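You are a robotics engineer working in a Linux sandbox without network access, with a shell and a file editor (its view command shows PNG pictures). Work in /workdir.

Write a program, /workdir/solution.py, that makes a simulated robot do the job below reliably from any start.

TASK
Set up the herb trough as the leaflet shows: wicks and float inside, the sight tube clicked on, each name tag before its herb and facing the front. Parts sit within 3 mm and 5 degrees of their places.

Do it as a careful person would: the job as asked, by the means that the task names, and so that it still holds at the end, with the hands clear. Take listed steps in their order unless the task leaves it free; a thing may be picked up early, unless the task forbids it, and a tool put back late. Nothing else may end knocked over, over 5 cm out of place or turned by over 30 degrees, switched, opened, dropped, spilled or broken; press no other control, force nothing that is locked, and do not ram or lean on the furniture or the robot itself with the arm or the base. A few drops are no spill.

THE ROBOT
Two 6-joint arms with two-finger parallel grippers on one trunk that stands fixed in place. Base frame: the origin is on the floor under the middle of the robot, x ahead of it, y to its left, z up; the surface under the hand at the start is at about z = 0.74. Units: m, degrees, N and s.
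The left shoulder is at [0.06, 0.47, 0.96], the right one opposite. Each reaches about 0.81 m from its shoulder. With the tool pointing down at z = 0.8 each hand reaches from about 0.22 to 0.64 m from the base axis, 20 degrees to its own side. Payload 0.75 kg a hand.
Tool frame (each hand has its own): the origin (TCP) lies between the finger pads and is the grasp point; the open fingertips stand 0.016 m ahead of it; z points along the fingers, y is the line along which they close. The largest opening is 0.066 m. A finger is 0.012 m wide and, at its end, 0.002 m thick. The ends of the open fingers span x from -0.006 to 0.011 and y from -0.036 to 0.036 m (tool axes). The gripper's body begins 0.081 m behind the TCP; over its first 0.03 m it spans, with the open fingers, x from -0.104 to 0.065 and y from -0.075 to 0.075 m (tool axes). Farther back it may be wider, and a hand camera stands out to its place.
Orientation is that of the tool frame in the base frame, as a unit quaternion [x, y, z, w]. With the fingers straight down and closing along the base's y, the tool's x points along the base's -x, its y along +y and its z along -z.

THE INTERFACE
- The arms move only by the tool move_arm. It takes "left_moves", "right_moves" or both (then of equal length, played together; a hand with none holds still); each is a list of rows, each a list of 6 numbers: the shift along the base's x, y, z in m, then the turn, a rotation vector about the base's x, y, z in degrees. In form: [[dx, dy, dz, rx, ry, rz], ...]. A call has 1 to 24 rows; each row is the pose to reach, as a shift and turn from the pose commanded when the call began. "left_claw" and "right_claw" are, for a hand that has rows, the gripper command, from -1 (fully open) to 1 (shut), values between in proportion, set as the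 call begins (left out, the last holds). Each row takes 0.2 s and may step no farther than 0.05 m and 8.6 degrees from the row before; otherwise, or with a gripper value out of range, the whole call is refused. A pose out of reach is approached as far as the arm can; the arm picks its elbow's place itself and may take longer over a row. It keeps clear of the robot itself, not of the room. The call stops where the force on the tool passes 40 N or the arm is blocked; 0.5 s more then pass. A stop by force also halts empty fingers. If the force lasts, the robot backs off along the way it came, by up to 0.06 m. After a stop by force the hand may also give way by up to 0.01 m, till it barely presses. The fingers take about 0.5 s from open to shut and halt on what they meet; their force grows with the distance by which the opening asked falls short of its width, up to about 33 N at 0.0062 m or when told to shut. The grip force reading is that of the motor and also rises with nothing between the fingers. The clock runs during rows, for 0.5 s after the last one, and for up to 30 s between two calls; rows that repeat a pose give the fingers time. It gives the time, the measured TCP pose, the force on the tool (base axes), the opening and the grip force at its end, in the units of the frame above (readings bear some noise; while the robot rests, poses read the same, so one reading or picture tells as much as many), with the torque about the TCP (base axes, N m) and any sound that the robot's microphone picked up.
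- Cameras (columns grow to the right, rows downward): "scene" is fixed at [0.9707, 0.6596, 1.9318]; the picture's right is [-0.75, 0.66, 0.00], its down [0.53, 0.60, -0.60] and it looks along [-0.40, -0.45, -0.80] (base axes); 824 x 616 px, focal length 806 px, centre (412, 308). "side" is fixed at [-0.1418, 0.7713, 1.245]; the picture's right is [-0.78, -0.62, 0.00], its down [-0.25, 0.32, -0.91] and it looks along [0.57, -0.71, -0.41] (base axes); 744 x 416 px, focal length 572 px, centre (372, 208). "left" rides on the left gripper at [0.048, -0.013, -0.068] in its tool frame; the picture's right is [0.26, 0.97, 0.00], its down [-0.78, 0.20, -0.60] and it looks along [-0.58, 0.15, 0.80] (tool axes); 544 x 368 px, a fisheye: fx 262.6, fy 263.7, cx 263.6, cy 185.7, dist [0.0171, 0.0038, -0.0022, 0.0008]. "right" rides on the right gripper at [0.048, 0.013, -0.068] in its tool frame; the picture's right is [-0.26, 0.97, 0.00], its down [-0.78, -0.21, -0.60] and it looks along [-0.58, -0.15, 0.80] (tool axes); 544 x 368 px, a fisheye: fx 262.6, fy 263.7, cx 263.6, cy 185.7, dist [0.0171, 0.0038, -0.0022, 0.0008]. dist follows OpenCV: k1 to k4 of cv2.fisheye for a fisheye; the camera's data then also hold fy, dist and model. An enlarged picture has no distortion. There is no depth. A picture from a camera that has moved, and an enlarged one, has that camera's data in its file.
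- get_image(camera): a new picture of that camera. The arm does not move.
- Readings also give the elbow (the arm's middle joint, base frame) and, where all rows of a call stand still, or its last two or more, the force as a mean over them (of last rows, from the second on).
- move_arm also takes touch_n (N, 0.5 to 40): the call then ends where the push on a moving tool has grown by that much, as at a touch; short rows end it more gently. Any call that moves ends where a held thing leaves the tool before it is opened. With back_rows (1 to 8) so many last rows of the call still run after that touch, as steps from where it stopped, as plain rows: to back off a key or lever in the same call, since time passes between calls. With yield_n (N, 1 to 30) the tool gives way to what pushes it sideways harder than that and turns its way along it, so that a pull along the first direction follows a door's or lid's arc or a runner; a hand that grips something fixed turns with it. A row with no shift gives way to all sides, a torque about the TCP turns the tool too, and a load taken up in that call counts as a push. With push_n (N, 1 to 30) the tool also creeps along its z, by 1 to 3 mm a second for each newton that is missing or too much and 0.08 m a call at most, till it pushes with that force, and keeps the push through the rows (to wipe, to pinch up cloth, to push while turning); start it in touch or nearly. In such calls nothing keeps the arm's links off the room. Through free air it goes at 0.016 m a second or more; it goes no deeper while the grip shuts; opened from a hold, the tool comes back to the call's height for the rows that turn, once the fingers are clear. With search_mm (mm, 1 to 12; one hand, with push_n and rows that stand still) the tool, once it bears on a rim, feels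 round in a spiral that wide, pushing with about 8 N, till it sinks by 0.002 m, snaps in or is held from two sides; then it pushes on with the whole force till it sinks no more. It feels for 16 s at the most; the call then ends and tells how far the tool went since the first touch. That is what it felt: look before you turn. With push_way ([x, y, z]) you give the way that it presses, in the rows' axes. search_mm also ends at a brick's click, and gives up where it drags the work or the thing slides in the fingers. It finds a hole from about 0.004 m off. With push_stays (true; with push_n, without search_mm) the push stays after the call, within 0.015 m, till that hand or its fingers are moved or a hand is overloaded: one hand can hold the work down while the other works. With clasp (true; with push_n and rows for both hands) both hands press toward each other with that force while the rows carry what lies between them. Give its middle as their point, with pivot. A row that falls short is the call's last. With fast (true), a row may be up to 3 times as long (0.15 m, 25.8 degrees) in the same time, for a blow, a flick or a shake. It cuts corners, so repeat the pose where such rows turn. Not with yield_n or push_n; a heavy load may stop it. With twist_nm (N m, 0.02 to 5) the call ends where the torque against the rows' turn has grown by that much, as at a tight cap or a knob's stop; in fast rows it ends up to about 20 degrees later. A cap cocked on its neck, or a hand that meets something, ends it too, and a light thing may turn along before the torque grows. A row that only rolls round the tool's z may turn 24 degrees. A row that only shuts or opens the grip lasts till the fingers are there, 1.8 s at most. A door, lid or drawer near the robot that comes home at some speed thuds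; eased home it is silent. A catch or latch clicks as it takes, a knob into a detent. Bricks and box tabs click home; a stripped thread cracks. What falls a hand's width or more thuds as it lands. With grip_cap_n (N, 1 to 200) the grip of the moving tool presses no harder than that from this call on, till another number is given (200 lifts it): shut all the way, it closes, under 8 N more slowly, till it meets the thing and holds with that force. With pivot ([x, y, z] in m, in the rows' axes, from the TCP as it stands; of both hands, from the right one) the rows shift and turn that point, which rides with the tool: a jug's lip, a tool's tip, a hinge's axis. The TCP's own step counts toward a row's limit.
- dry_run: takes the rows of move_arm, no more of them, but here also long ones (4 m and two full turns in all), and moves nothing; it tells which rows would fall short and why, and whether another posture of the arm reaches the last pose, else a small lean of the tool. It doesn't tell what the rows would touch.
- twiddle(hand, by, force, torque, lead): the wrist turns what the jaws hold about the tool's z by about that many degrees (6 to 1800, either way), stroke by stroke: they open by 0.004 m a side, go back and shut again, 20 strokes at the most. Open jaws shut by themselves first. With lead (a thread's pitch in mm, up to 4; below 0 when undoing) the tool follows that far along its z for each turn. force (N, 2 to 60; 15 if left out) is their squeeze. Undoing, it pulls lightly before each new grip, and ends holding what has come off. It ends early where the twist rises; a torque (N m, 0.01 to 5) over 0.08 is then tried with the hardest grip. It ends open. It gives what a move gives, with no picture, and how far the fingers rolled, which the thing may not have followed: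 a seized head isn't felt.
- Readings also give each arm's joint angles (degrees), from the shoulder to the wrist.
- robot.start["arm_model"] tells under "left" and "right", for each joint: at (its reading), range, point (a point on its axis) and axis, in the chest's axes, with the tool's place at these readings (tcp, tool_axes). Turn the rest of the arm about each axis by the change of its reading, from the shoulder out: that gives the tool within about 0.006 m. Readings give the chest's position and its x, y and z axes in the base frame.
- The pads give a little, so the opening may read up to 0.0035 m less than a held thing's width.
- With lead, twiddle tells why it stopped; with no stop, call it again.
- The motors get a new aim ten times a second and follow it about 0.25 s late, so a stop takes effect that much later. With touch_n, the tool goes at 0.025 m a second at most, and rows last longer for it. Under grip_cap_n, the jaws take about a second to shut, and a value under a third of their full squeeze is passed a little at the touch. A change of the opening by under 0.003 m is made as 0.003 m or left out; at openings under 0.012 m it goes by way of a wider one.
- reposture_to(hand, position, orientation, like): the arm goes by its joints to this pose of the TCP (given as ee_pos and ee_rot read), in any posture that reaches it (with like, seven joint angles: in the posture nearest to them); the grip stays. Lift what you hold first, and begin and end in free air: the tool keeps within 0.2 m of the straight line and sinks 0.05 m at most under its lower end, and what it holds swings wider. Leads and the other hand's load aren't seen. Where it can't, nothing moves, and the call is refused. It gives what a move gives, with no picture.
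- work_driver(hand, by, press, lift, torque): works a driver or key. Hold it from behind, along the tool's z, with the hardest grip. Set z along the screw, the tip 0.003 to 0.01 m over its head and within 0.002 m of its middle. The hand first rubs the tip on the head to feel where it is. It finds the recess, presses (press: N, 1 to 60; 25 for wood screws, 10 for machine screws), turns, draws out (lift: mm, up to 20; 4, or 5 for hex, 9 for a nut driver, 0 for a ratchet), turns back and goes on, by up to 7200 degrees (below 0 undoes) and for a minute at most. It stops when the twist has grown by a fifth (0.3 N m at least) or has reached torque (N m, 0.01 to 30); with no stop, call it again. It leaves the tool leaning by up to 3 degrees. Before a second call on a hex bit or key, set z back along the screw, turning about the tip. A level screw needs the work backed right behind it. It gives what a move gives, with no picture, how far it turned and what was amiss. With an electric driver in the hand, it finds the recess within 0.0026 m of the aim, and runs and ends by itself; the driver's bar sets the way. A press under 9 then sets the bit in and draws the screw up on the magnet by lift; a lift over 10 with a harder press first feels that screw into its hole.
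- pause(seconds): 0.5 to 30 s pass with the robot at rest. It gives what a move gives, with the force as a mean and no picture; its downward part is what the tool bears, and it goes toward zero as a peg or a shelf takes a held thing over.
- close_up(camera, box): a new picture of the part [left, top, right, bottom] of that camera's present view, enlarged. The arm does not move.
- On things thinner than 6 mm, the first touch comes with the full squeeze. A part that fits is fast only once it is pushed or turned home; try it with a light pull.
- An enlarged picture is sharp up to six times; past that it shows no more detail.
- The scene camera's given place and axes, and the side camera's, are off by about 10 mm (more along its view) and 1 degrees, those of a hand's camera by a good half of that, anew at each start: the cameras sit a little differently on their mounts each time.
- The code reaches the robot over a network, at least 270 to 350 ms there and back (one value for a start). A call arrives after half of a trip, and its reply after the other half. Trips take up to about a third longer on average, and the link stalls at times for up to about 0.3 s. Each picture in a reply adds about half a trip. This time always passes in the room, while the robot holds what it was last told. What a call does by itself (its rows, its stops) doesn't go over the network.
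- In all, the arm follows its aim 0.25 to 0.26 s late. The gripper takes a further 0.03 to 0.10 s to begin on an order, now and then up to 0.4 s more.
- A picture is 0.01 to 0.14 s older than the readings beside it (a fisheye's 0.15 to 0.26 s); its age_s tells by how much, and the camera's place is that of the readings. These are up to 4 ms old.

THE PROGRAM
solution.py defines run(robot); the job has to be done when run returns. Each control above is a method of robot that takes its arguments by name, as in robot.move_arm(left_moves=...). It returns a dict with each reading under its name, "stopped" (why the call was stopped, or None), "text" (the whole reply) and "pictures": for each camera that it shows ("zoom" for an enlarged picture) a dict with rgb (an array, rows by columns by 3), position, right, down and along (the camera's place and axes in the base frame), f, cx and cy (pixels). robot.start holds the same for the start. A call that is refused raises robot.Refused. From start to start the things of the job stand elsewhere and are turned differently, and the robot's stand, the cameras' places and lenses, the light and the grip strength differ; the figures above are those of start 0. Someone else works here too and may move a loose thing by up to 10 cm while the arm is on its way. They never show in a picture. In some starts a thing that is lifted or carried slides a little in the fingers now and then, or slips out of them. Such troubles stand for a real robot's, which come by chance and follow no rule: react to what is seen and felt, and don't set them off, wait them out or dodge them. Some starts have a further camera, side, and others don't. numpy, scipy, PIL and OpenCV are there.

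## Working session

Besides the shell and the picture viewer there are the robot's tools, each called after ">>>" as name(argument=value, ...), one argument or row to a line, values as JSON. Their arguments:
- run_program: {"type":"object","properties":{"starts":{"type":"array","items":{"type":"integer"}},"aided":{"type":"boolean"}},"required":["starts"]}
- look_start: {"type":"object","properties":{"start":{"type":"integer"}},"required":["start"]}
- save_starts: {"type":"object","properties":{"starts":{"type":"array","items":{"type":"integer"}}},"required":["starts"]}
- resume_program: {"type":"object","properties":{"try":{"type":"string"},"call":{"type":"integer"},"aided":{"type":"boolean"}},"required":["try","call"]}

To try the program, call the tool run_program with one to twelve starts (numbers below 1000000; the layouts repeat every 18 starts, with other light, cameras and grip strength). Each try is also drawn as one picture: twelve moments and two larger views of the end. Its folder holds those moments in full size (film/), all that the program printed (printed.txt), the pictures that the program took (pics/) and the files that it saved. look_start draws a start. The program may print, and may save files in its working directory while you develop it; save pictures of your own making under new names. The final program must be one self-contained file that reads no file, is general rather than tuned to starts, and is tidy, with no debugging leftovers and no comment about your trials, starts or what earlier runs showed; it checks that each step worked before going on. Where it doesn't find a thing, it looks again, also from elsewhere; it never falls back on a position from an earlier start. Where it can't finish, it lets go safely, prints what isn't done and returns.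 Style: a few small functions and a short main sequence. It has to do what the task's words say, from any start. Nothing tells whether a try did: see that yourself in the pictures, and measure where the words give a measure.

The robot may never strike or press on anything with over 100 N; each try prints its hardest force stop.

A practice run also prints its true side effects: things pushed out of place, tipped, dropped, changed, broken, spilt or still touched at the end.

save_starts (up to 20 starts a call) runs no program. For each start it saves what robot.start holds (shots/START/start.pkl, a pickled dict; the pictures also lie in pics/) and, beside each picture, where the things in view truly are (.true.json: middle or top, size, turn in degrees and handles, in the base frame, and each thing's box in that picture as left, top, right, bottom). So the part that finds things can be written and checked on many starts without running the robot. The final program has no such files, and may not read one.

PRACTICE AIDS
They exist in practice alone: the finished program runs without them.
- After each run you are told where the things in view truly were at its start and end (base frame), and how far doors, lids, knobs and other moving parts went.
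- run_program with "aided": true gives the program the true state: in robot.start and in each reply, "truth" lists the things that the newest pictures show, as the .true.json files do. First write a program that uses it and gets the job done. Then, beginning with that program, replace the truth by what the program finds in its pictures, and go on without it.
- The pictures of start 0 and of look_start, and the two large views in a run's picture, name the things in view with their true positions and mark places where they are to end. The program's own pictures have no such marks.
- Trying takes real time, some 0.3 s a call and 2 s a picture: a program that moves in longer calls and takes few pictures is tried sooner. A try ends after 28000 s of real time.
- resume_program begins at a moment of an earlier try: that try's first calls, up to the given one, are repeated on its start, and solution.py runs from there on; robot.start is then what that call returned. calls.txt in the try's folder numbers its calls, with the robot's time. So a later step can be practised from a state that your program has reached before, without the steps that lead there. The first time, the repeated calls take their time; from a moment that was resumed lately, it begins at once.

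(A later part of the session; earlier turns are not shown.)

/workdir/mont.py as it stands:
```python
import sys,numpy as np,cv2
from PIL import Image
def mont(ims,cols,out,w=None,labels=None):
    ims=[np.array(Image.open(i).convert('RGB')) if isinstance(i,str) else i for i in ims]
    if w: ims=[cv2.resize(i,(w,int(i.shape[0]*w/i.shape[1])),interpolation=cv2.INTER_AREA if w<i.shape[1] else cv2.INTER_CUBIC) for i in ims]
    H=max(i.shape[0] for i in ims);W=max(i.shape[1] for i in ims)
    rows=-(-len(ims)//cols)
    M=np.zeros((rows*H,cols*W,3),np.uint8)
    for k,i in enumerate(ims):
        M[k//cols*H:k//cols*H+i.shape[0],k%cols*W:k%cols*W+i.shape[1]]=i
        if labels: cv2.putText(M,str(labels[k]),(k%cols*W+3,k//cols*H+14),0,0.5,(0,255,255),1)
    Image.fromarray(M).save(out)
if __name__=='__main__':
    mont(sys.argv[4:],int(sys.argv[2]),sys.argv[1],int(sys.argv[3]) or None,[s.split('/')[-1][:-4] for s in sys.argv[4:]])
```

```bash
cd /workdir; p=runs/003_start0/pics; python3 mont.py v/a.png 3 0 $p/229_left.png $p/233_left.png $p/234_right.png $p/235_zoom.png $p/236_zoom.png $p/238_zoom.png
cat > kin.py <<'E'
import numpy as np
from scipy.spatial.transform import Rotation as R
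IDX=[0,1,3,4,5,6]
class Kin:
    def __init__(s,m,chest=(0,0,0.96)):
        s.at=np.radians(np.array(m['at'])[IDX]); s.p=np.array(m['point'])[IDX]+chest; s.a=np.array(m['axis'])[IDX]
        s.a/=np.linalg.norm(s.a,axis=1)[:,None]
        s.T=np.eye(4); s.T[:3,:3]=R.from_matrix(np.array(m['tool_axes']).T).as_matrix(); s.T[:3,3]=np.array(m['tcp'])+chest
    def fk(s,q,jac=False):
        T=np.eye(4);P=[];A=[]
        for p,a,d in zip(s.p,s.a,q-s.at):
            P.append(T[:3,:3]@p+T[:3,3]);A.append(T[:3,:3]@a)
            E=np.eye(4);E[:3,:3]=R.from_rotvec(a*d).as_matrix();E[:3,3]=p-E[:3,:3]@p
            T=T@E
        T=T@s.T
        if not jac: return T
        P=np.array(P);A=np.array(A)
        return T,np.vstack([np.cross(A,T[:3,3]-P).T,A.T])
    def ik(s,G,q):
        q=q.copy()
        for i in range(20):
            T,J=s.fk(q,True)
            e=np.r_[G[:3,3]-T[:3,3],R.from_matrix(G[:3,:3]@T[:3,:3].T).as_rotvec()]
            q+=np.linalg.solve(J,e)
            if np.abs(e).max()<1e-7: break
        return q
def pose(r,h):
    T=np.eye(4);T[:3,:3]=R.from_quat(r[h+'_ee_rot']).as_matrix();T[:3,3]=r[h+'_ee_pos'];return T
E
cat > an1.py <<'E'
import pickle,sys
from kin import *
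np.set_printoptions(precision=2,suppress=True,linewidth=200)
log=pickle.load(open(sys.argv[1],'rb'))
s=log[0][1];h=sys.argv[2];k=Kin(s['arm_model'][h])
C=pose(s,h)
for i,(c,r) in enumerate(log):
    if c is not None:
        d=c[0 if h=='left' else 1];C=C.copy();C[:3,3]+=d[:3];C[:3,:3]=R.from_rotvec(np.radians(d[3:])).as_matrix()@C[:3,:3]
    else: d=np.zeros(6)
    q=np.radians(np.array(r[h+'_joint angles'])[IDX]);T=pose(r,h);qm=k.ik(T,q);qc=k.ik(C,q)
    J=k.fk(qm,True)[1];tau=J.T@np.r_[r[h+'_contact_force'],r[h+'_moment']]
    if i<36 or 60<i<75 or 150<i<170: print(i,d*[1000,1000,1000,1,1,1],'dp',(T-C)[:3,3]*1000,'qc-qm',np.degrees(qc-qm),'tau',tau, 'qm-q',np.abs(np.degrees(qm-q)).max().round(2))
E
python3 an1.py runs/003_start0/log.pkl left
```

```text
0 [0. 0. 0. 0. 0. 0.] dp [0. 0. 0.] qc-qm [0. 0. 0. 0. 0. 0.] tau [-0.37  0.3   0.01 -0.13 -0.17 -0.  ] qm-q 0.1
1 [  75.8  -77.7 -102.1    0.     0.     0. ] dp [-16.8  14.6  18.8] qc-qm [   -0.39  1815.69 -3627.05    -0.18  1811.38    -0.44] tau [0.16 0.96 1.55 0.04 1.87 0.07] qm-q 0.99
2 [0. 0. 0. 0. 0. 0.] dp [-16.5  14.6  19.2] qc-qm [ -0.37   9.65 -14.83  -0.18   5.2   -0.42] tau [-0.01  0.12  0.89 -0.05  1.49  0.07] qm-q 1.29
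3 [0. 0. 0. 0. 0. 0.] dp [-16.4  14.6  19.3] qc-qm [  -0.39 -347.21  698.86   -0.08 -351.56   -0.42] tau [0.16 0.25 0.91 0.02 1.38 0.09] qm-q 0.48
4 [0. 0. 0. 0. 0. 0.] dp [-16.3  14.6  19.5] qc-qm [  -0.36 -346.79  698.07   -0.15 -351.1    -0.4 ] tau [ 0.16 -0.16  0.65  0.01  1.28  0.09] qm-q 0.3
5 [1. 0. 0. 0. 0. 0.] dp [-17.2  14.6  19.5] qc-qm [  104.9    591.11  1318.98  -476.87 -2620.17   654.86] tau [-0.62  0.1   0.7  -0.28  1.13  0.08] qm-q 0.16
6 [1. 0. 0. 0. 0. 0.] dp [-17.1  15.3  18.5] qc-qm [  -0.36  366.53 -728.72   -0.18  362.21   -0.42] tau [-0.29  0.23  0.9  -0.17  1.41  0.11] qm-q 1.11
7 [1. 0. 0. 0. 0. 0.] dp [-18.   15.3  18.5] qc-qm [-0.43 -4.1  12.91 -0.18 -8.79 -0.48] tau [0.19 0.38 0.91 0.02 1.31 0.04] qm-q 1.18
8 [1. 0. 0. 0. 0. 0.] dp [-18.   16.   18.2] qc-qm [ -0.39  23.16 -42.19  -0.18  19.05  -0.45] tau [0.26 0.04 0.56 0.1  0.99 0.11] qm-q 0.05
9 [1. 0. 0. 0. 0. 0.] dp [-18.8  15.9  18.2] qc-qm [  -0.45 -693.38 1390.84   -0.19 -697.44   -0.52] tau [-0.14 -0.42  0.09 -0.06  0.57  0.05] qm-q 0.89
10 [1. 0. 0. 0. 0. 0.] dp [-18.2  15.6  16.9] qc-qm [ -0.43 -28.27  61.48  -0.13 -32.87  -0.45] tau [ 0.81 -0.21 -0.14  0.25 -0.06  0.08] qm-q 2.58
11 [1. 0. 0. 0. 0. 0.] dp [-18.8  16.3  19.1] qc-qm [ -0.41  -9.02  23.09  -0.2  -13.64  -0.35] tau [-0.21 -0.32  0.17 -0.1   0.58  0.09] qm-q 0.2
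12 [1. 0. 0. 0. 0. 0.] dp [-20.3  17.4  17.7] qc-qm [    -0.46 -21243.21  42851.05     -0.2  -21607.98     -0.52] tau [0.42 0.53 0.87 0.09 1.29 0.11] qm-q 6.41
13 [1. 0. 0. 0. 0. 0.] dp [-20.4  17.8  17.6] qc-qm [ -0.45 -20.72  46.47  -0.17 -25.73  -0.48] tau [-0.04 -0.56  0.45 -0.04  1.32  0.08] qm-q 0.06
14 [1. 0. 0. 0. 0. 0.] dp [-20.9  17.3  17.6] qc-qm [-0.52  5.54 -6.55 -0.16  1.19 -0.45] tau [ 0.16 -0.87 -0.27  0.02  0.32  0.08] qm-q 0.23
15 [-1.  0.  0.  0.  0.  0.] dp [-19.4  16.8  16.9] qc-qm [ -0.41 -54.85 115.23  -0.21 -60.11  -0.44] tau [ 0.3  -0.33 -0.28  0.06 -0.21  0.02] qm-q 0.54
16 [-1.  0.  0.  0.  0.  0.] dp [-19.4  18.1  11.4] qc-qm [-0.33 -5.58 14.65 -0.23 -9.53 -0.39] tau [-0.18  0.34 -0.16 -0.1  -0.59  0.07] qm-q 0.08
17 [-1.  0.  0.  0.  0.  0.] dp [-18.7  18.5   4.7] qc-qm [-0.27 -0.94  3.95 -0.2  -3.88 -0.31] tau [ 0.09 -0.41 -1.94 -0.01 -2.78  0.  ] qm-q 0.09
18 [-1.  0.  0.  0.  0.  0.] dp [-18.1  19.    4.3] qc-qm [ -0.22  14.62 -27.57  -0.13  11.99  -0.26] tau [-0.02 -0.34 -2.03 -0.06 -2.92  0.  ] qm-q 0.26
19 [-1.  0.  0.  0.  0.  0.] dp [-17.4  19.3   5.6] qc-qm [   -0.15   730.16 -1458.73    -0.12   727.6     -0.16] tau [ 0.23 -0.71 -2.39  0.05 -3.19 -0.02] qm-q 0.39
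20 [-1.  0.  0.  0.  0.  0.] dp [-16.6  19.5   5.8] qc-qm [   140.7   12969.74 -12189.95   5012.45   1711.51   4576.95] tau [ 0.17 -0.69 -2.53  0.02 -3.4  -0.07] qm-q 0.25
21 [-1.  0.  0.  0.  0.  0.] dp [-16.3  20.6   5.3] qc-qm [    0.01  3978.78 -7955.77    -0.13  3976.03    -0.02] tau [-0.22 -0.27 -1.69 -0.1  -2.33 -0.05] qm-q 0.22
22 [-1.  0.  0.  0.  0.  0.] dp [-15.7  21.    5.6] qc-qm [    0.09 -1421.84  2845.08    -0.16 -1424.36     0.02] tau [-0.21  1.22  0.08 -0.09 -0.86 -0.06] qm-q 0.35
23 [-1.  0.  0.  0.  0.  0.] dp [-15.5  20.3   5.1] qc-qm [  0.05  17.5  -33.26  -0.13  14.79   0.02] tau [-0.62 -1.6  -3.4  -0.26 -3.77 -0.09] qm-q 0.21
24 [-1.  0.  0.  0.  0.  0.] dp [-15.3  20.8   5.2] qc-qm [  0.09  -7.04  16.26  -0.12 -10.18   0.08] tau [-0.21 -0.8  -2.85 -0.14 -3.47 -0.07] qm-q 0.35
25 [-1.  0.  0.  0.  0.  0.] dp [-15.7  21.2   5.7] qc-qm [    0.08  1078.66 -2155.09    -0.12  1075.46     0.06] tau [ 0.   -1.51 -3.45 -0.02 -3.72 -0.07] qm-q 0.09
26 [-1.  0.  0.  0.  0.  0.] dp [-15.3  20.5   5.5] qc-qm [  0.07  11.12 -20.29  -0.13   8.2   -0.07] tau [ 0.05 -1.43 -3.45  0.01 -3.79 -0.08] qm-q 0.29
27 [-1.  0.  0.  0.  0.  0.] dp [-15.9  20.5   4.9] qc-qm [   0.02 -321.96  646.13   -0.11 -325.13   -0.1 ] tau [-0.45 -1.47 -3.6  -0.22 -3.86 -0.08] qm-q 0.16
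28 [-1.  0.  0.  0.  0.  0.] dp [-16.   20.5   5.5] qc-qm [  0.03  18.8  -35.75  -0.21  16.08  -0.12] tau [ 0.03 -1.46 -3.73 -0.02 -4.01 -0.1 ] qm-q 0.06
29 [1. 0. 0. 0. 0. 0.] dp [-17.8  21.4   6.2] qc-qm [-0.07  0.26  1.92 -0.16 -3.3  -0.21] tau [-0.16  2.01  1.78 -0.12  0.95 -0.07] qm-q 0.06
30 [1. 0. 0. 0. 0. 0.] dp [-18.3  20.5  10.7] qc-qm [   -0.16 -1065.85  2134.75    -0.16 -1069.45    -0.19] tau [-0.42  2.2   2.57 -0.16  1.91  0.  ] qm-q 0.15
31 [1. 0. 0. 0. 0. 0.] dp [-18.5  19.5  17.9] qc-qm [  1828.66 -27502.97  55035.59   1940.05 -26958.91     17.96] tau [-0.04  1.84  3.25 -0.04  3.2   0.02] qm-q 0.19
32 [1. 0. 0. 0. 0. 0.] dp [-19.5  19.4  17.9] qc-qm [  -0.32 -338.5   681.39   -0.17 -342.86   -0.35] tau [0.37 2.28 3.52 0.09 3.27 0.02] qm-q 0.19
33 [0. 1. 0. 0. 0. 0.] dp [-18.9  17.6  14.9] qc-qm [    -0.37   5397.67 -10792.08     -0.16   5394.42     -0.46] tau [ 0.4  -1.36 -1.95  0.17 -1.74  0.05] qm-q 0.22
34 [0. 1. 0. 0. 0. 0.] dp [-19.3  17.1  12.1] qc-qm [ -0.39  35.42 -67.98  -0.29  32.36  -0.46] tau [ 0.06 -1.29 -1.99 -0.01 -1.81  0.08] qm-q 0.21
35 [0. 1. 0. 0. 0. 0.] dp [-19.7  16.8   6.4] qc-qm [ -0.48  10.12 -18.04  -0.19   7.21  -0.5 ] tau [ 0.47 -1.56 -3.3   0.16 -3.37  0.1 ] qm-q 0.3
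61 [0. 0. 1. 0. 0. 0.] dp [-18.6  19.9   6.8] qc-qm [-0.19 -0.22  2.94 -0.23 -3.75 -0.23] tau [-0.19  0.74 -0.19 -0.13 -0.79 -0.03] qm-q 0.19
62 [0. 0. 1. 0. 0. 0.] dp [-18.5  19.8   6. ] qc-qm [   -0.19 -2933.05  5932.89     0.4  -3000.87     1.26] tau [-0.38 -0.24 -1.1  -0.14 -1.38  0.01] qm-q 0.14
63 [0. 0. 1. 0. 0. 0.] dp [-18.5  19.7   5.2] qc-qm [-0.2   4.81 -7.54 -0.23  1.7  -0.24] tau [-0.03 -0.26 -1.7  -0.   -2.23  0.01] qm-q 0.28
64 [0. 0. 1. 0. 0. 0.] dp [-18.6  19.4  13.5] qc-qm [  -0.23  362.1  -720.37   -0.22  357.98   -0.28] tau [ 0.03  0.82  1.93 -0.02  2.17  0.02] qm-q 0.15
65 [0. 0. 1. 0. 0. 0.] dp [-18.1  19.   17.8] qc-qm [  -0.2    74.6  -145.95   -0.25   71.46   -0.29] tau [-0.43  1.52  2.72 -0.16  2.9   0.01] qm-q 0.21
66 [0. 0. 1. 0. 0. 0.] dp [-18.3  19.3  17. ] qc-qm [  -0.19   68.57 -133.93   -0.28   65.31   -0.28] tau [-0.19  2.1   2.92 -0.09  2.77 -0.02] qm-q 0.44
67 [0. 0. 1. 0. 0. 0.] dp [-18.3  19.2  16.3] qc-qm [  -0.2  -338.34  769.8    -3.3  -431.51    2.81] tau [-0.01  0.95  1.23 -0.    1.15 -0.01] qm-q 0.65
68 [0. 0. 1. 0. 0. 0.] dp [-18.4  19.7  18.5] qc-qm [ -0.21 -11.72  28.55  -0.17 -16.81  -0.24] tau [-0.02  1.55  2.76 -0.04  3.02 -0.02] qm-q 0.54
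69 [0. 0. 1. 0. 0. 0.] dp [-18.4  19.7  17.5] qc-qm [  -0.18 -327.61  659.71   -0.26 -332.15   -0.25] tau [-0.31  1.7   2.81 -0.07  3.   -0.01] qm-q 0.88
70 [0. 0. 1. 0. 0. 0.] dp [-18.7  19.9  17.3] qc-qm [ -0.22   8.07 -11.63  -0.17   3.58  -0.26] tau [ 0.03  1.79  2.84 -0.01  2.94 -0.01] qm-q 0.13
71 [ 0.  0. -1.  0.  0.  0.] dp [-18.3  19.2  18.7] qc-qm [ -0.23 -89.51 185.66  -0.15 -96.13  -0.23] tau [0.07 1.37 2.32 0.02 2.58 0.04] qm-q 0.25
72 [ 0.  0. -1.  0.  0.  0.] dp [-17.3  17.8  12.8] qc-qm [-0.23  4.74 -5.95 -0.19  1.07 -0.28] tau [ 0.26 -0.85 -1.58  0.08 -1.82 -0.04] qm-q 0.81
73 [ 0.  0. -1.  0.  0.  0.] dp [-17.4  17.9  10.8] qc-qm [   -0.22  3258.23 -6513.54    -0.22  3255.02    -0.28] tau [-0.07 -0.59 -1.77 -0.02 -2.26  0.02] qm-q 0.06
74 [ 0.  0. -1.  0.  0.  0.] dp [-17.4  17.9  11.8] qc-qm [   -0.22   768.14 -1533.77    -0.22   765.33    -0.29] tau [-0.03 -1.02 -1.94 -0.03 -2.19 -0.02] qm-q 0.06
151 [-0.18  2.76  2.01  0.92  0.   -3.64] dp [-21.94  17.45  16.95] qc-qm [-0.61  5.58 -6.76 -0.14  1.51 -0.68] tau [0.02 0.24 0.67 0.08 0.81 0.05] qm-q 0.15
152 [ 13.41 -16.93  25.54   0.67   0.5  -11.21] dp [-34.24  34.18  -6.39] qc-qm [   -0.71 -3617.91  7238.13     1.85 -3618.41  -376.34] tau [0.11 0.87 1.36 0.02 1.61 0.09] qm-q 0.94
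153 [-3.35  2.33 -2.81 -0.05 -0.19  0.42] dp [-31.9   32.85 -15.48] qc-qm [  -0.37 -358.46  716.4    -0.45 -357.11   -9.87] tau [-0.32 -1.46 -3.    0.05 -3.37  0.04] qm-q 0.25
154 [-11.17  18.67  13.51   8.1   -1.58   3.94] dp [-31.72  34.88 -14.99] qc-qm [  -0.46 -747.34 1495.22    0.47 -747.28   -8.85] tau [-0.32  0.68 -0.22 -0.04 -0.83 -0.07] qm-q 0.17
155 [ 0.44  0.03 -3.45 -0.26 -0.16 -1.36] dp [-31.06  34.55 -16.94] qc-qm [   -0.5  -1078.3   2154.19     0.56 -1075.45   -11.16] tau [ 0.15 -0.94 -2.95  0.03 -3.48  0.13] qm-q 0.41
156 [0. 0. 0. 0. 0. 0.] dp [-31.06  34.55 -16.94] qc-qm [-2491.54  1302.12  -202.42  -794.03  -483.24 -1276.28] tau [ 0.26 -1.41 -3.2   0.05 -3.48  0.07] qm-q 0.21
157 [ -8.21  30.32   0.92  -5.97  -0.98 -11.78] dp [-31.35  32.73 -14.16] qc-qm [ -0.32  21.97 -44.15  -0.19  22.84  -9.53] tau [-0.22 -0.89 -3.35 -0.04 -2.67  0.08] qm-q 0.08
158 [ 0.65 -3.31 -2.17  0.53 -0.34  1.21] dp [-31.7   36.64 -12.19] qc-qm [  0.02  34.07 -67.94  -0.58  35.02  -9.04] tau [ 0.03  0.19 -0.38  0.09 -0.39 -0.07] qm-q 0.19
159 [-24.76  -0.1   -3.71  -1.72   3.39 -11.74] dp [-28.94  34.24 -11.98] qc-qm [  0.09  15.71 -31.09  -0.71  16.37  -8.82] tau [-0.36 -0.72 -3.46 -0.04 -2.71  0.05] qm-q 0.17
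160 [ 1.51 -4.09 -1.35  0.56 -0.65 -0.03] dp [-31.45  37.64  -6.24] qc-qm [  0.32  18.4  -35.17  -1.37  17.78  -8.35] tau [ 0.1   1.38  2.72  0.01  1.68 -0.03] qm-q 0.08
161 [ 17.72 -33.95 -26.51   2.85  -5.13  24.56] dp [-31.97  36.69  -4.83] qc-qm [    21.83  17554.95 -35483.32  -2970.76  17916.33   1932.29] tau [-0.43  1.51  3.64 -0.03  2.88 -0.05] qm-q 0.07
162 [0. 0. 0. 0. 0. 0.] dp [-31.67  36.39  -4.73] qc-qm [ -0.62  10.28 -19.05   0.41  10.49 -10.22] tau [-0.89  0.92  3.02 -0.23  2.56 -0.06] qm-q 0.12
163 [-1.23  4.46  1.1  -0.47  0.33  1.02] dp [-31.74  33.83 -13.33] qc-qm [  111.7   -874.6   2114.93    99.66 -1243.02   745.91] tau [ 0.31 -1.15 -3.37 -0.07 -2.77 -0.07] qm-q 0.05
164 [ 3.38 40.9  15.27 -1.08  2.88 11.9 ] dp [-30.92  34.22 -13.7 ] qc-qm [ -0.8   16.96 -34.15   1.47  17.87  -9.44] tau [ 0.22 -0.26 -2.92 -0.   -2.47 -0.09] qm-q 0.08
165 [ 3.05 -2.97  1.03  0.07 -0.09 -0.84] dp [-33.97  36.09 -11.03] qc-qm [ -0.87  21.42 -42.35   1.36  21.9  -10.05] tau [0.43 1.82 2.54 0.14 1.32 0.03] qm-q 0.08
166 [ -4.59 -10.24   7.42   5.    -4.96  -9.81] dp [-33.08  35.63  -5.05] qc-qm [  5760.91  -8949.06  18269.58  -1421.95 -13538.08   2162.49] tau [-0.38  1.77  3.67  0.15  2.55  0.1 ] qm-q 0.17
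167 [ 3.08  1.4  -2.79 -0.07  0.87  0.91] dp [-33.46  34.73  -4.56] qc-qm [-9953.7   3341.11 -3437.37  3925.65 -5574.99 -1868.75] tau [0.48 1.08 3.3  0.24 2.62 0.03] qm-q 0.22
168 [0. 0. 0. 0. 0. 0.] dp [-33.26  34.63  -4.46] qc-qm [ -0.87  22.42 -43.04   0.32  22.23 -11.9 ] tau [0.03 1.5  3.43 0.08 2.53 0.03] qm-q 0.07
169 [-19.03  12.89   9.94  -1.03   2.78 -20.78] dp [-32.13  32.04 -12.6 ] qc-qm [ -0.62  15.2  -30.05  -0.44  15.81 -10.81] tau [ 0.2  -0.73 -3.42  0.05 -2.67  0.06] qm-q 0.11
```

View /workdir/v/a.png

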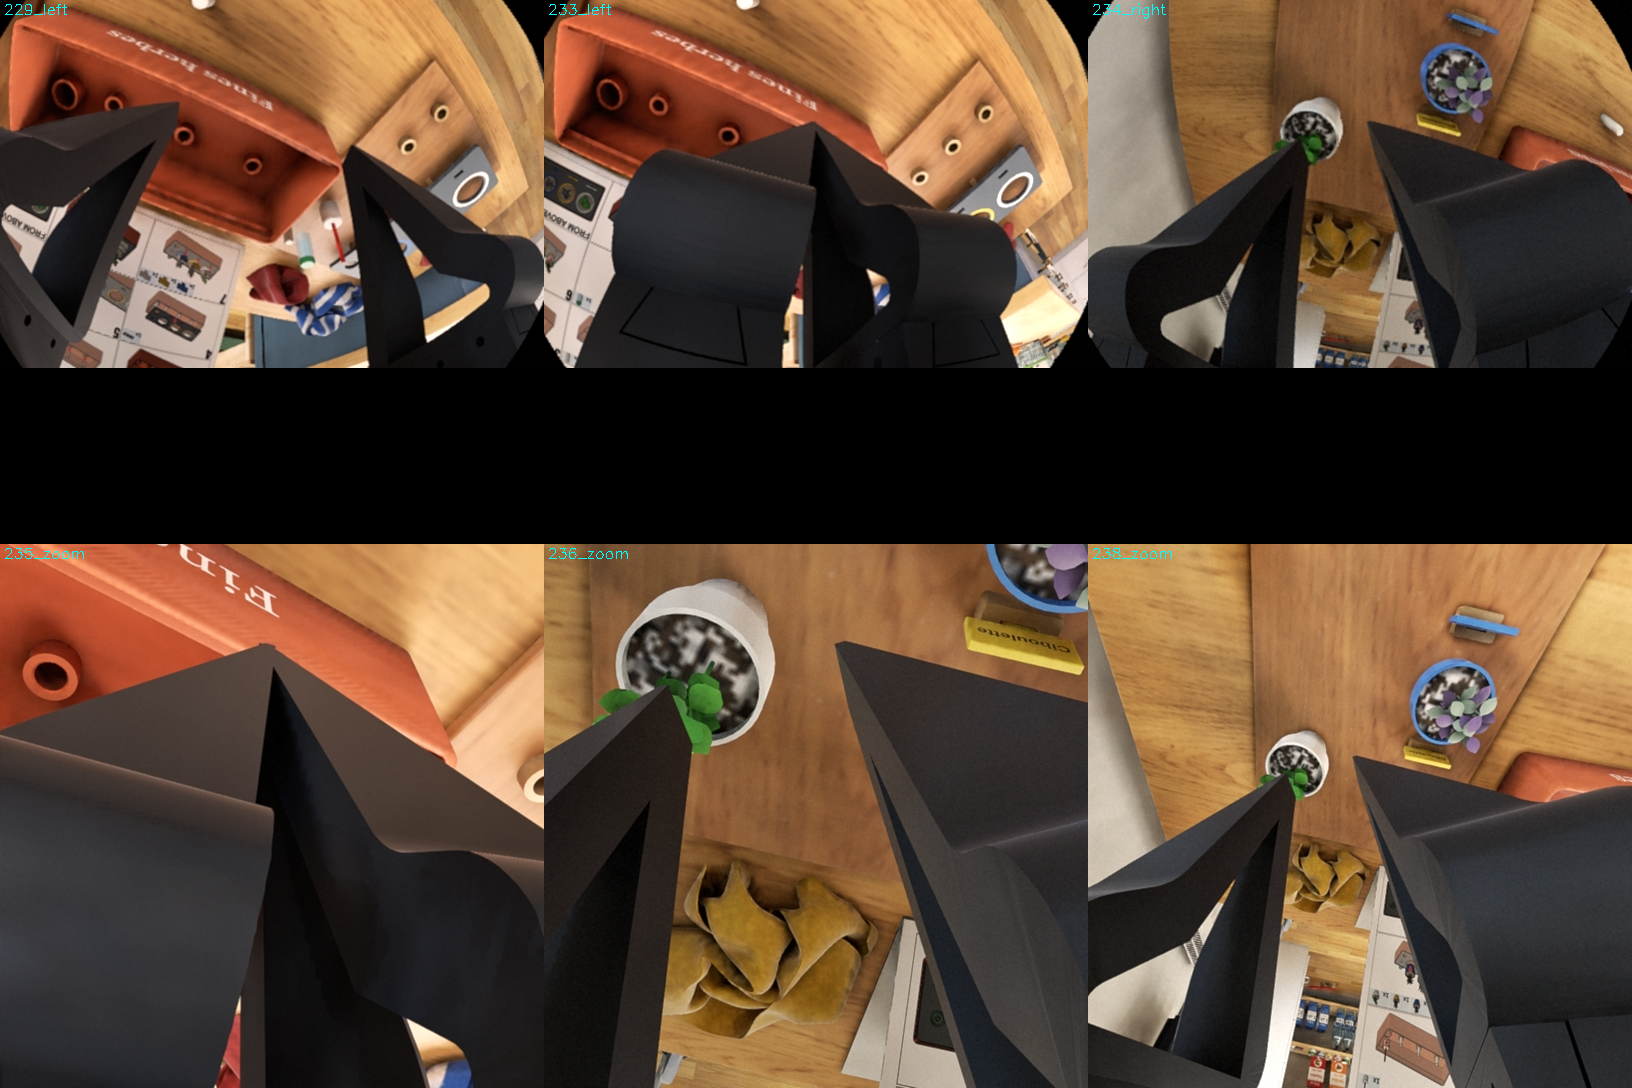

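```bash
cd /workdir; sed -i 's/if i<36 or 60<i<75 or 150<i<170/if i<22 or 60<i<86 or 150<i<166/; s/, .qm-q.,np.abs(np.degrees(qm-q)).max().round(2))/)/' an1.py; python3 an1.py runs/003_start0/log.pkl right | tr -s ' '
```

```text
0 [0. 0. 0. 0. 0. 0.] dp [0. 0. 0.] qc-qm [0. 0. 0. 0. 0. 0.] tau [-0.18 -0.19 -0.19 -0.15 0.01 -0.02]
1 [ 73.2 -116.8 -132.5 0. 0. 0. ] dp [-12.2 17.3 24.4] qc-qm [-2.88 2.75 1.25 -0.44 -3.37 -2.98] tau [ 0.44 -0.94 -1.18 0.33 -0.24 0.08]
2 [0. 0. 0. 0. 0. 0.] dp [-12.2 17.2 23.9] qc-qm [-2.87 2.73 1.17 -0.44 -3.28 -2.85] tau [ 0.35 -1.11 -0.97 0.29 -0.01 0.07]
3 [0. 0. 0. 0. 0. 0.] dp [-12.3 17.1 23.6] qc-qm [-2.86 2.74 1.1 -0.44 -3.21 -2.84] tau [-0.44 -0.91 -1.01 -0.18 -0.14 0.07]
4 [0. 0. 0. 0. 0. 0.] dp [-12.4 17. 23.4] qc-qm [-2.85 2.75 1.05 -0.44 -3.17 -2.84] tau [-0.2 -0.72 -0.74 -0.05 -0.04 0.06]
5 [1. 0. 0. 0. 0. 0.] dp [-13.4 16.7 22.4] qc-qm [-2.84 2.82 0.75 -0.48 -3.05 -2.69] tau [ 0.22 -0.29 0.45 0.21 0.53 0.07]
6 [1. 0. 0. 0. 0. 0.] dp [-14.4 16.7 21.8] qc-qm [-2.92 2.86 0.56 -0.42 -3.06 -2.79] tau [ 0.01 -0.15 1.11 0.08 0.82 0.05]
7 [1. 0. 0. 0. 0. 0.] dp [-15.2 16.8 20.1] qc-qm [-2.98 2.74 0.37 -0.4 -3. -2.86] tau [0.04 0.3 2.11 0.11 1.22 0.08]
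8 [1. 0. 0. 0. 0. 0.] dp [-14.8 16.8 19.4] qc-qm [-2.95 2.64 0.36 -0.39 -2.88 -2.83] tau [0.32 0.81 2.49 0.27 1.2 0.08]
9 [1. 0. 0. 0. 0. 0.] dp [-14.6 17. 19.3] qc-qm [-2.94 2.52 0.48 -0.44 -3. -2.81] tau [0.33 0.5 2.03 0.22 1.03 0.08]
10 [1. 0. 0. 0. 0. 0.] dp [-15.4 17. 19.4] qc-qm [-2.99 2.73 0.22 -0.4 -2.84 -2.88] tau [0.36 0.78 2.59 0.25 1.29 0.06]
11 [1. 0. 0. 0. 0. 0.] dp [-15.1 17. 19.4] qc-qm [-2.95 2.61 0.37 -0.44 -2.97 -2.82] tau [0.14 0.25 1.85 0.13 1.08 0.06]
12 [1. 0. 0. 0. 0. 0.] dp [-15.9 16.1 19.5] qc-qm [-2.86 2.81 0.12 -0.43 -2.92 -2.61] tau [0.32 0.94 2.41 0.31 1.09 0.11]
13 [1. 0. 0. 0. 0. 0.] dp [-15.7 16.4 19.1] qc-qm [-2.88 2.73 0.12 -0.43 -2.85 -2.64] tau [0.34 0.41 2.34 0.2 1.32 0.05]
14 [1. 0. 0. 0. 0. 0.] dp [-15.6 16.4 19.1] qc-qm [-2.87 2.72 0.14 -0.43 -2.85 -2.62] tau [0.31 0.56 2.42 0.19 1.27 0.03]
15 [-1. 0. 0. 0. 0. 0.] dp [-14.5 16.4 19.2] qc-qm [-2.82 2.54 0.41 -0.43 -2.94 -2.57] tau [ 0.09 -0.03 0.4 0.11 0.28 0.04]
16 [-1. 0. 0. 0. 0. 0.] dp [-13.5 16.3 19.3] qc-qm [-2.76 2.38 0.64 -0.43 -3.02 -2.51] tau [0.14 0.28 0.26 0.12 0.05 0.01]
17 [-1. 0. 0. 0. 0. 0.] dp [-12.5 16.3 19.2] qc-qm [-2.71 2.21 0.86 -0.43 -3.06 -2.47] tau [ 0.05 0.12 -0.72 0.05 -0.51 0.02]
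18 [-1. 0. 0. 0. 0. 0.] dp [-11.3 16.3 18.9] qc-qm [-2.67 2.06 1.01 -0.39 -2.95 -2.44] tau [ 0.02 -0.46 -1.3 -0.05 -0.56 -0.03]
19 [-1. 0. 0. 0. 0. 0.] dp [-11.2 16. 18.1] qc-qm [-2.59 1.88 1.09 -0.47 -3.07 -2.34] tau [ 0.06 -0.16 -2. -0.01 -1.26 -0.04]
20 [-1. 0. 0. 0. 0. 0.] dp [-11.4 15.5 16.6] qc-qm [-2.57 1.78 0.93 -0.4 -2.96 -2.34] tau [-0.32 -0.21 -2.35 -0.19 -1.44 -0.06]
21 [-1. 0. 0. 0. 0. 0.] dp [-10.6 15.5 16.6] qc-qm [-2.54 1.64 1.12 -0.4 -3.01 -2.3 ] tau [-0.16 -0.23 -2.31 -0.11 -1.39 -0.08]
61 [0. 0. 1. 0. 0. 0.] dp [-12.2 14.2 15.9] qc-qm [-2.46 1.95 0.59 -0.4 -2.79 -2.45] tau [-0.48 0.3 -0.2 -0.3 -0.4 -0.07]
62 [0. 0. 1. 0. 0. 0.] dp [-12.2 14.4 15. ] qc-qm [-2.49 1.88 0.5 -0.4 -2.63 -2.48] tau [-0.2 0.94 0.25 -0.17 -0.43 -0.1 ]
63 [0. 0. 1. 0. 0. 0.] dp [-13. 14.3 14.2] qc-qm [-2.53 1.81 0.43 -0.38 -2.74 -2.53] tau [ 0.11 0.64 -0.15 0.04 -0.51 -0.05]
64 [0. 0. 1. 0. 0. 0.] dp [-14.1 14. 13.4] qc-qm [-2.48 1.76 0.33 -0.5 -2.91 -2.45] tau [-0.43 1.3 0.56 -0.27 -0.41 -0.04]
65 [0. 0. 1. 0. 0. 0.] dp [-14. 14. 12.9] qc-qm [-2.48 1.71 0.29 -0.5 -2.83 -2.45] tau [-0.63 1.06 1.19 -0.36 0.15 -0.04]
66 [0. 0. 1. 0. 0. 0.] dp [-13.3 14.2 14.1] qc-qm [-2.49 1.71 0.54 -0.46 -2.96 -2.47] tau [-0.1 1.03 1.29 -0.09 0.25 -0.03]
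67 [0. 0. 1. 0. 0. 0.] dp [-13.6 14.1 13.4] qc-qm [-2.47 1.65 0.47 -0.5 -2.95 -2.45] tau [-0.15 1.33 1.35 -0.09 0.12 -0.03]
68 [0. 0. 1. 0. 0. 0.] dp [-13.7 14.2 12.6] qc-qm [-2.53 1.52 0.48 -0.44 -2.97 -2.52] tau [-0.37 1.35 1.28 -0.21 0.07 -0.01]
69 [0. 0. 1. 0. 0. 0.] dp [-13.5 14.4 12.8] qc-qm [-2.51 1.57 0.45 -0.5 -2.85 -2.48] tau [-0.12 1.34 1.33 -0.15 0.08 -0.07]
70 [0. 0. 1. 0. 0. 0.] dp [-13.7 14.3 12.2] qc-qm [-2.54 1.48 0.45 -0.44 -2.9 -2.53] tau [-0.49 1.25 1.32 -0.27 0.14 -0.03]
71 [ 0. 0. -1. 0. 0. 0.] dp [-13.7 14.2 13.3] qc-qm [-2.53 1.55 0.58 -0.44 -3.1 -2.52] tau [ 0.06 1.2 0.36 0. -0.44 -0.01]
72 [ 0. 0. -1. 0. 0. 0.] dp [-13.5 14.3 14.5] qc-qm [-2.49 1.67 0.66 -0.5 -3.16 -2.47] tau [-0.14 1.07 0.38 -0.08 -0.21 -0.01]
73 [ 0. 0. -1. 0. 0. 0.] dp [-12.4 14.9 15.8] qc-qm [-2.53 1.75 0.83 -0.49 -3.04 -2.39] tau [-0.22 0.47 -0.26 -0.14 -0.35 -0.02]
74 [ 0. 0. -1. 0. 0. 0.] dp [-12.4 14.9 16.9] qc-qm [-2.53 1.81 0.96 -0.49 -3.24 -2.39] tau [ 0.05 0.35 -0.69 -0.04 -0.56 -0.06]
75 [ 0. 0. -1. 0. 0. 0.] dp [-11.4 15.3 17.8] qc-qm [-2.6 1.88 1.06 -0.36 -3.08 -2.49] tau [-0.08 -0.08 -1.68 -0.08 -1.05 -0.06]
76 [ 0. 0. -1. 0. 0. 0.] dp [-11. 15.5 18.7] qc-qm [-2.57 1.94 1.16 -0.43 -3.09 -2.44] tau [-0.43 -0.15 -1.51 -0.25 -0.89 -0.04]
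77 [ 0. 0. -1. 0. 0. 0.] dp [-11.1 15.5 19.5] qc-qm [-2.57 2.01 1.23 -0.43 -3.23 -2.45] tau [ 0.21 -0.28 -1.76 0.1 -0.98 -0.04]
78 [ 0. 0. -1. 0. 0. 0.] dp [-11.2 15.7 19.9] qc-qm [-2.61 2.04 1.26 -0.43 -3.3 -2.48] tau [-0.17 -0.34 -1.3 -0.12 -0.62 -0.04]
79 [ 0. 0. -1. 0. 0. 0.] dp [-10.9 15.9 20.8] qc-qm [-2.64 2.1 1.37 -0.39 -3.36 -2.52] tau [-0.28 -0.55 -1.24 -0.21 -0.48 -0.02]
80 [ 0. 0. -1. 0. 0. 0.] dp [-11. 15.7 20.6] qc-qm [-2.58 2.23 1.17 -0.46 -3.13 -2.45] tau [-0.22 -0.2 -1.33 -0.15 -0.7 -0.02]
81 [ 0. 0. -1. 0. 0. 0.] dp [-10.9 15.7 20.8] qc-qm [-2.6 2.3 1.12 -0.41 -3.05 -2.47] tau [ 0.28 -0.9 -1.59 0.15 -0.51 0.02]
82 [ 0. 0. -1. 0. 0. 0.] dp [-11. 15.7 21.1] qc-qm [-2.6 2.34 1.12 -0.41 -3.09 -2.48] tau [ 0.04 -0.73 -1.94 0.02 -0.84 -0.02]
83 [ 0. 0. -1. 0. 0. 0.] dp [-11.1 15.6 21. ] qc-qm [-2.6 2.37 1.06 -0.41 -3.07 -2.47] tau [ 0.05 -0.4 -1.13 0.02 -0.48 -0.03]
84 [ 0. 0. -1. 0. 0. 0.] dp [-11.5 15.8 21.2] qc-qm [-2.65 2.45 1. -0.42 -3.08 -2.52] tau [-0.15 -0.46 -1.21 -0.09 -0.48 -0.01]
85 [0. 0. 1. 0. 0. 0.] dp [-11.6 15.7 20.1] qc-qm [-2.64 2.4 0.85 -0.42 -2.88 -2.51] tau [ 0.1 0.13 0.13 0.05 -0.06 -0.07]
151 [-0.18 2.76 2.01 0.92 0. -3.64] dp [-14.44 16.15 18.55] qc-qm [-2.65 2.48 0.28 -0.8 -3.12 -1.45] tau [ 0.35 0.69 2.33 0.15 1.11 -0.07]
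152 [ 13.41 -16.93 25.54 0.67 0.5 -11.21] dp [-20.74 24.08 5.31] qc-qm [-4.45 2.78 -2.84 0.25 0.16 1.46] tau [-0.01 0.67 2.39 -0.08 1.25 -0.07]
153 [-3.35 2.33 -2.81 -0.05 -0.19 0.42] dp [-17.1 22.75 7.72] qc-qm [-4.04 2.36 -1.76 0.09 -0.43 1.4 ] tau [-0.28 -0.85 -1.03 -0.25 -0.18 -0.08]
154 [-11.17 18.67 13.51 8.1 -1.58 3.94] dp [-18.32 24.58 3.01] qc-qm [-4.58 1.84 -1.82 0.42 0.05 0.69] tau [ 0.05 -0.12 -2.3 0.07 -1.43 0.02]
155 [ 0.44 0.03 -3.45 -0.26 -0.16 -1.36] dp [-18.06 24.85 3.46] qc-qm [-4.44 1.92 -1.87 0.12 0.19 1.11] tau [-0.39 -0.31 -2.59 -0.04 -1.57 -0.05]
156 [0. 0. 0. 0. 0. 0.] dp [-18.06 24.75 3.36] qc-qm [-4.44 2. -1.98 0.14 0.35 1. ] tau [-0.04 -0.4 -2.18 0.09 -1.2 -0.04]
157 [ -8.21 30.32 0.92 -5.97 -0.98 -11.78] dp [-21.45 22.23 6.64] qc-qm [-4.53 2.21 -1.65 0.3 -0.62 1.03] tau [-0.38 0.48 2.42 -0.15 1.34 -0.04]
158 [ 0.65 -3.31 -2.17 0.53 -0.34 1.21] dp [-18.6 26.44 8.81] qc-qm [-5.19 1.82 -0.7 0.86 -0.79 0.06] tau [ 0.11 -0.63 -1.18 0.02 -0.4 0.05]
159 [-24.76 -0.1 -3.71 -1.72 3.39 -11.74] dp [-16.14 23.74 4.92] qc-qm [-4.71 0.95 -0.29 0.39 -0.9 0.67] tau [ 0.09 0.08 -2.33 -0.13 -1.74 -0.13]
160 [ 1.51 -4.09 -1.35 0.56 -0.65 -0.03] dp [-19.55 26.84 4.46] qc-qm [-5.52 1.19 -0.7 0.62 -0.88 -0.31] tau [ 0.25 0.35 -1.9 0.23 -1.4 0.05]
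161 [ 17.72 -33.95 -26.51 2.85 -5.13 24.56] dp [-19.87 26.19 4.37] qc-qm [-5.32 2.07 -1.79 0.82 -0.43 -0.17] tau [ 0.49 -0.06 -1.87 0.23 -1.15 0.05]
162 [0. 0. 0. 0. 0. 0.] dp [-19.87 25.79 4.27] qc-qm [-5.2 2.11 -1.85 0.7 -0.37 0. ] tau [ 0.28 0.12 -1.83 0.12 -1.23 0.03]
163 [-1.23 4.46 1.1 -0.47 0.33 1.02] dp [-21.24 22.23 3.27] qc-qm [-4.55 2.33 -2.36 0.26 -0.22 0.39] tau [-0.16 0.82 0.91 -0.09 0.11 0.06]
164 [ 3.38 40.9 15.27 -1.08 2.88 11.9 ] dp [-22.02 21.52 5.7 ] qc-qm [-4.29 2.71 -2.51 -0.08 0.45 0.62] tau [-0.27 0.48 2.29 -0.2 1.26 0.03]
165 [ 3.05 -2.97 1.03 0.07 -0.09 -0.84] dp [-23.07 25.19 5.27] qc-qm [-4.82 2.4 -2.21 -0.09 0.11 1.04] tau [0.18 0.46 2.23 0.12 1.21 0.01]
```

```bash
cd /workdir; cat > lib0.py <<'E'
import numpy as np, pickle
from scipy.spatial.transform import Rotation as Rot
IDX=[0,1,3,4,5,6]
def rz(a): c,s=np.cos(a),np.sin(a); return np.array([[c,-s,0],[s,c,0],[0,0,1]])
def ry(a): c,s=np.cos(a),np.sin(a); return np.array([[c,0,s],[0,1,0],[-s,0,c]])
def rx(a): c,s=np.cos(a),np.sin(a); return np.array([[1,0,0],[0,c,-s],[0,s,c]])
def frame(R=np.eye(3),p=(0,0,0)):
    T=np.eye(4);T[:3,:3]=R;T[:3,3]=p;return T
UP=np.array([0.05955,0,0.3]);FORE=0.3;HAND=0.1998
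def sign(h): return np.array([-1,1,1,-1,1,-1.]) if h=='left' else np.ones(6)
def shoulder(h): return np.array([0.06,0.47 if h=='left' else -0.47,0.96])
LIM=np.radians([[-175,175],[-104,70],[14,178],[-175,175],[-105,126],[-175,175]])
def fk(h,a):
    B=rz(a[0]);F=B@ry(a[1]+a[2]);R=F@rz(a[3])@ry(a[4])@rz(a[5])
    return frame(R,shoulder(h)+B@ry(a[1])@UP+F[:,2]*FORE+R[:,2]*HAND)
def ik(h,T):
    w=T[:3,3]-HAND*T[:3,2]-shoulder(h);L=np.linalg.norm(UP);off=np.arctan2(UP[0],UP[2])
    d=np.linalg.norm(w);c=(d*d-L*L-FORE**2)/(2*L*FORE)
    if abs(c)>1: return None
    e=np.arccos(c);a1=np.arctan2(w[1],w[0])
    a2=np.arccos(w[2]/d)-np.arctan2(FORE*np.sin(e),L+FORE*c)-off;a3=e+off
    W=(rz(a1)@ry(a2+a3)).T@T[:3,:3]
    return np.array([a1,a2,a3,np.arctan2(W[1,2],W[0,2]),np.arccos(W[2,2]),np.arctan2(W[2,1],-W[2,0])])
def ok(a): return a is not None and (a>LIM[:,0]+0.03).all() and (a<LIM[:,1]-0.03).all()
def pose(r,h): return frame(Rot.from_quat(r[h+'_ee_rot']).as_matrix(),r[h+'_ee_pos'])
def joints(r,h): return np.radians(np.array(r[h+'_joint angles'])[IDX])*sign(h)
def row(A,B): return np.r_[B[:3,3]-A[:3,3],np.degrees(Rot.from_matrix(B[:3,:3]@A[:3,:3].T).as_rotvec())]
def campose(p): return frame(Rot.from_matrix(np.array([p['right'],p['down'],p['along']]).T).as_matrix(),p['position'])
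class Dev:
    def __init__(s,robot):
        s.robot=robot;s.r=robot.start;s.cmd={h:pose(s.r,h) for h in('left','right')};s.log=[];s.pics=[]
        s.mount={h:np.linalg.inv(pose(s.r,h))@campose(s.r['pictures'][h]) for h in('left','right')}
    def send(s,h,Ts,**k):
        rows=[row(s.cmd[h],T).tolist() for T in Ts]
        r=s.robot.move_arm(**{h+'_moves':rows},**k);s.r=r;s.cmd[h]=Ts[-1]
        s.log.append((h,Ts,k,{a:b for a,b in r.items() if a!='pictures'}))
        if r['stopped'] or not r['text'].startswith('time_s'): print('STOP',r['stopped'],r['text'][:300])
        return r
    def goj(s,h,a,hold=0,**k):
        a0=ik(h,s.cmd[h]);n=1
        while True:
            Ts=[fk(h,a0+(a-a0)*i/n) for i in range(n+1)]
            st=np.array([row(A,B) for A,B in zip(Ts,Ts[1:])])
            if np.linalg.norm(st[:,:3],axis=1).max()<0.04 and np.linalg.norm(st[:,3:],axis=1).max()<8: break
            n+=1
        Ts=Ts[1:]+[Ts[-1]]*hold
        for i in range(0,len(Ts),20): r=s.send(h,Ts[i:i+20],**k)
        return r
    def pic(s,cam,box=None,tag=''):
        r=s.robot.close_up(camera=cam,box=box) if box else s.robot.get_image(camera=cam)
        p=r['pictures']['zoom' if box else cam]
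        s.pics.append(dict(cam=cam,pic=p,tag=tag,truth=r.get('truth'),r={a:b for a,b in s.r.items() if a not in('pictures','text')},cmd=dict(s.cmd)))
        return p
    def save(s): pickle.dump(dict(log=s.log,pics=s.pics,start=s.robot.start),open('log.pkl','wb'))
def project(p,X):
    c=(np.atleast_2d(X)-p['position'])@np.array([p['right'],p['down'],p['along']]).T
    return c[:,:2]/c[:,2:]*p['f']+[p['cx'],p['cy']]
E
python3 - <<'E'
import sys; sys.path.insert(0,'/workdir')
from lib0 import *
log=pickle.load(open('/workdir/runs/003_start0/log.pkl','rb'))
for h in('left','right'):
    e=np.array([row(fk(h,joints(r,h)),pose(r,h)) for c,r in log]);e[:,:3]*=1000
    print(e.mean(0).round(2),e.std(0).round(2))
print(log[1][1]['text'][:600], log[1][1]['stopped'])
print(np.array([r['chest position'] for c,r in log]).std(0),np.array([r['chest axes'] for c,r in log]).std(0))
for s in range(18):
    d=pickle.load(open(f'/workdir/shots/{s}/start.pkl','rb'))
    print(s,d['left_ee_rot'],d['right_ee_rot'],d['left_contact_force'],[ (np.linalg.inv(pose(d,h))@campose(d['pictures'][h]))[:3,3].round(4) for h in('left','right')],d['pictures']['left']['cx'],d['pictures']['left']['dist'][0])
E
cat > solution.py <<'E'
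import sys; sys.path.insert(0,'/workdir')
from lib0 import *
def run(robot):
    D=Dev(robot)
    sp=robot.start['pictures']['side']
    def shot(h,tag):
        u=project(sp,pose(D.r,h)[:3,3]-0.09*pose(D.r,h)[:3,2])[0]
        D.pic('side',[int(u[0]-140),int(max(0,u[1]-90)),int(u[0]+140),int(u[1]+90)],tag)
    for h,sg in(('left',1),('right',-1)):
        home=ik(h,D.cmd[h])
        for k,roll in enumerate((0,45,90,135)):
            T=frame(rz(-sg*np.pi/2)@ry(np.pi/2)@rz(np.radians(sg*roll)),(0.42,-0.04*sg,1.1))
            a=ik(h,T);print(np.degrees(a).round(),ok(a))
            D.goj(h,a,2,**{h+'_claw':-1});shot(h,'open')
            if roll==90:
                D.goj(h,a,3,**{h+'_claw':1});shot(h,'shut')
        D.goj(h,home)
        D.goj(h,ik(h,frame(ry(np.pi),(0.35,0.35*sg,1.0))))
    D.save()
E
```

```text
[ 0.15  0.09  0.07  0.01 -0.05  0.03] [0.25 0.24 0.33 0.06 0.06 0.05]
[ 0.09 -0.03  0.07 -0.02 -0.05 -0.03] [0.22 0.23 0.25 0.05 0.07 0.06]
time_s: 1.9
left_ee_pos: [0.4032, 0.0146, 0.9488]
left_ee_rot: [0.002, 1.0, 0.009, -0.008]
left_contact_force: [-6.0, 7.3, -1.5]
left_moment: [0.01, -0.02, 0.07]
left_finger_gap: 0.066
left_grip_force: 0.1
left_joint angles: [53.0, 57.5, 0.0, 17.5, 0.1, 106.4, 52.7]
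left_elbow: [0.232, 0.2419, 1.0709]
left hand out of reach, approached as far as the arm can: row 6 (row 6: the arm is stretched; short by 0.007 m and 0.0 degrees)
right_ee_pos: [0.4078, -0.3327, 0.9744]
right_ee_rot: [0.0, 1.0, 0.0, -0.004]
right_contact_force: [1.0, 1.9, 2.8]
right_moment: [0.01, 0.09, -0.08]
right_finger_gap: 0. None
[0.00000000e+00 3.25260652e-19 7.77156117e-16] [[0.00000000e+00 2.84263959e-05 0.00000000e+00]
 [2.84263959e-05 0.00000000e+00 0.00000000e+00]
 [0.00000000e+00 0.00000000e+00 0.00000000e+00]]
0 [0.002, 1.0, 0.01, -0.007] [-0.002, 1.0, -0.005, -0.008] [1.1, -0.2, -0.5] [array([ 0.0469, -0.0129, -0.0678]), array([ 0.0471,  0.0128, -0.0679])] 263.6 0.0171
1 [0.003, 1.0, 0.01, -0.007] [0.003, 1.0, -0.003, -0.01] [1.0, 0.1, 0.4] [array([ 0.0478, -0.0133, -0.0678]), array([ 0.0474,  0.0122, -0.0679])] 263.6 0.0171
2 [0.002, 1.0, 0.009, -0.007] [-0.001, 1.0, -0.006, -0.008] [-0.3, 0.2, 0.2] [array([ 0.0471, -0.0119, -0.0668]), array([ 0.0481,  0.0124, -0.0676])] 263.6 0.0171
3 [0.002, 1.0, 0.01, -0.008] [-0.001, 1.0, -0.006, -0.009] [1.3, -0.4, 1.0] [array([ 0.048 , -0.0124, -0.0677]), array([ 0.0477,  0.0124, -0.0677])] 263.6 0.0171
4 [0.002, 1.0, 0.01, -0.006] [-0.001, 1.0, -0.002, -0.008] [0.4, 0.1, 0.5] [array([ 0.048 , -0.0133, -0.0679]), array([ 0.0473,  0.0122, -0.0677])] 263.6 0.0171
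5 [0.003, 1.0, 0.01, -0.007] [-0.003, 1.0, -0.008, -0.005] [-0.6, 0.0, -0.1] [array([ 0.0509, -0.0139, -0.0661]), array([ 0.0474,  0.0124, -0.0679])] 263.6 0.0171
6 [0.003, 1.0, 0.01, -0.006] [-0.002, 1.0, -0.007, -0.008] [-0.2, 0.7, -0.5] [array([ 0.0472, -0.0133, -0.0677]), array([ 0.0473,  0.0126, -0.0679])] 263.6 0.0171
7 [0.003, 1.0, 0.011, -0.007] [-0.003, 1.0, -0.004, -0.009] [0.5, -0.5, 1.2] [array([ 0.0484, -0.0126, -0.0676]), array([ 0.0477,  0.0127, -0.0676])] 263.6 0.0171
8 [0.003, 1.0, 0.01, -0.007] [-0.002, 1.0, -0.004, -0.009] [-0.3, 0.2, -0.1] [array([ 0.0481, -0.0123, -0.0676]), array([ 0.048 ,  0.0126, -0.0675])] 263.6 0.0171
9 [0.002, 1.0, 0.01, -0.005] [-0.002, 1.0, -0.007, -0.008] [-0.4, 1.7, -0.4] [array([ 0.0474, -0.012 , -0.0677]), array([ 0.0476,  0.0127, -0.0677])] 263.6 0.0171
10 [0.003, 1.0, 0.01, -0.005] [-0.001, 1.0, -0.007, -0.008] [-0.7, 0.5, -1.0] [array([ 0.0479, -0.0126, -0.0679]), array([ 0.0477,  0.0125, -0.0678])] 263.6 0.0171
11 [0.003, 1.0, 0.01, -0.007] [-0.001, 1.0, -0.005, -0.008] [0.4, 0.3, -0.3] [array([ 0.0481, -0.0127, -0.0675]), array([ 0.0476,  0.0123, -0.0679])] 263.6 0.0171
12 [0.002, 1.0, 0.01, -0.007] [-0.002, 1.0, -0.006, -0.008] [-0.2, 0.2, -1.0] [array([ 0.0468, -0.0125, -0.0678]), array([ 0.0473,  0.0131, -0.0675])] 263.6 0.0171
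13 [0.002, 1.0, 0.009, -0.006] [-0.003, 1.0, -0.005, -0.008] [-0.4, 0.7, 0.1] [array([ 0.048 , -0.0131, -0.0681]), array([ 0.0478,  0.0122, -0.0678])] 263.6 0.0171
14 [-0.001, 1.0, -0.005, -0.013] [-0.002, 1.0, -0.005, -0.009] [0.1, -0.7, -0.2] [array([ 0.0479, -0.0124, -0.0679]), array([ 0.0477,  0.0127, -0.0676])] 263.6 0.0171
15 [0.003, 1.0, 0.009, -0.007] [-0.002, 1.0, -0.008, -0.006] [1.0, 0.7, 0.3] [array([ 0.0481, -0.0133, -0.0676]), array([ 0.0473,  0.0123, -0.0678])] 263.6 0.0171
16 [0.002, 1.0, 0.011, -0.005] [-0.001, 1.0, -0.005, -0.009] [-0.5, 0.4, -0.6] [array([ 0.0478, -0.0123, -0.0675]), array([ 0.0479,  0.0126, -0.0676])] 263.6 0.0171
17 [0.002, 1.0, 0.01, -0.007] [-0.002, 1.0, -0.004, -0.009] [0.5, -0.6, -0.8] [array([ 0.0474, -0.013 , -0.068 ]), array([ 0.0473,  0.0126, -0.0678])] 263.6 0.0171
```

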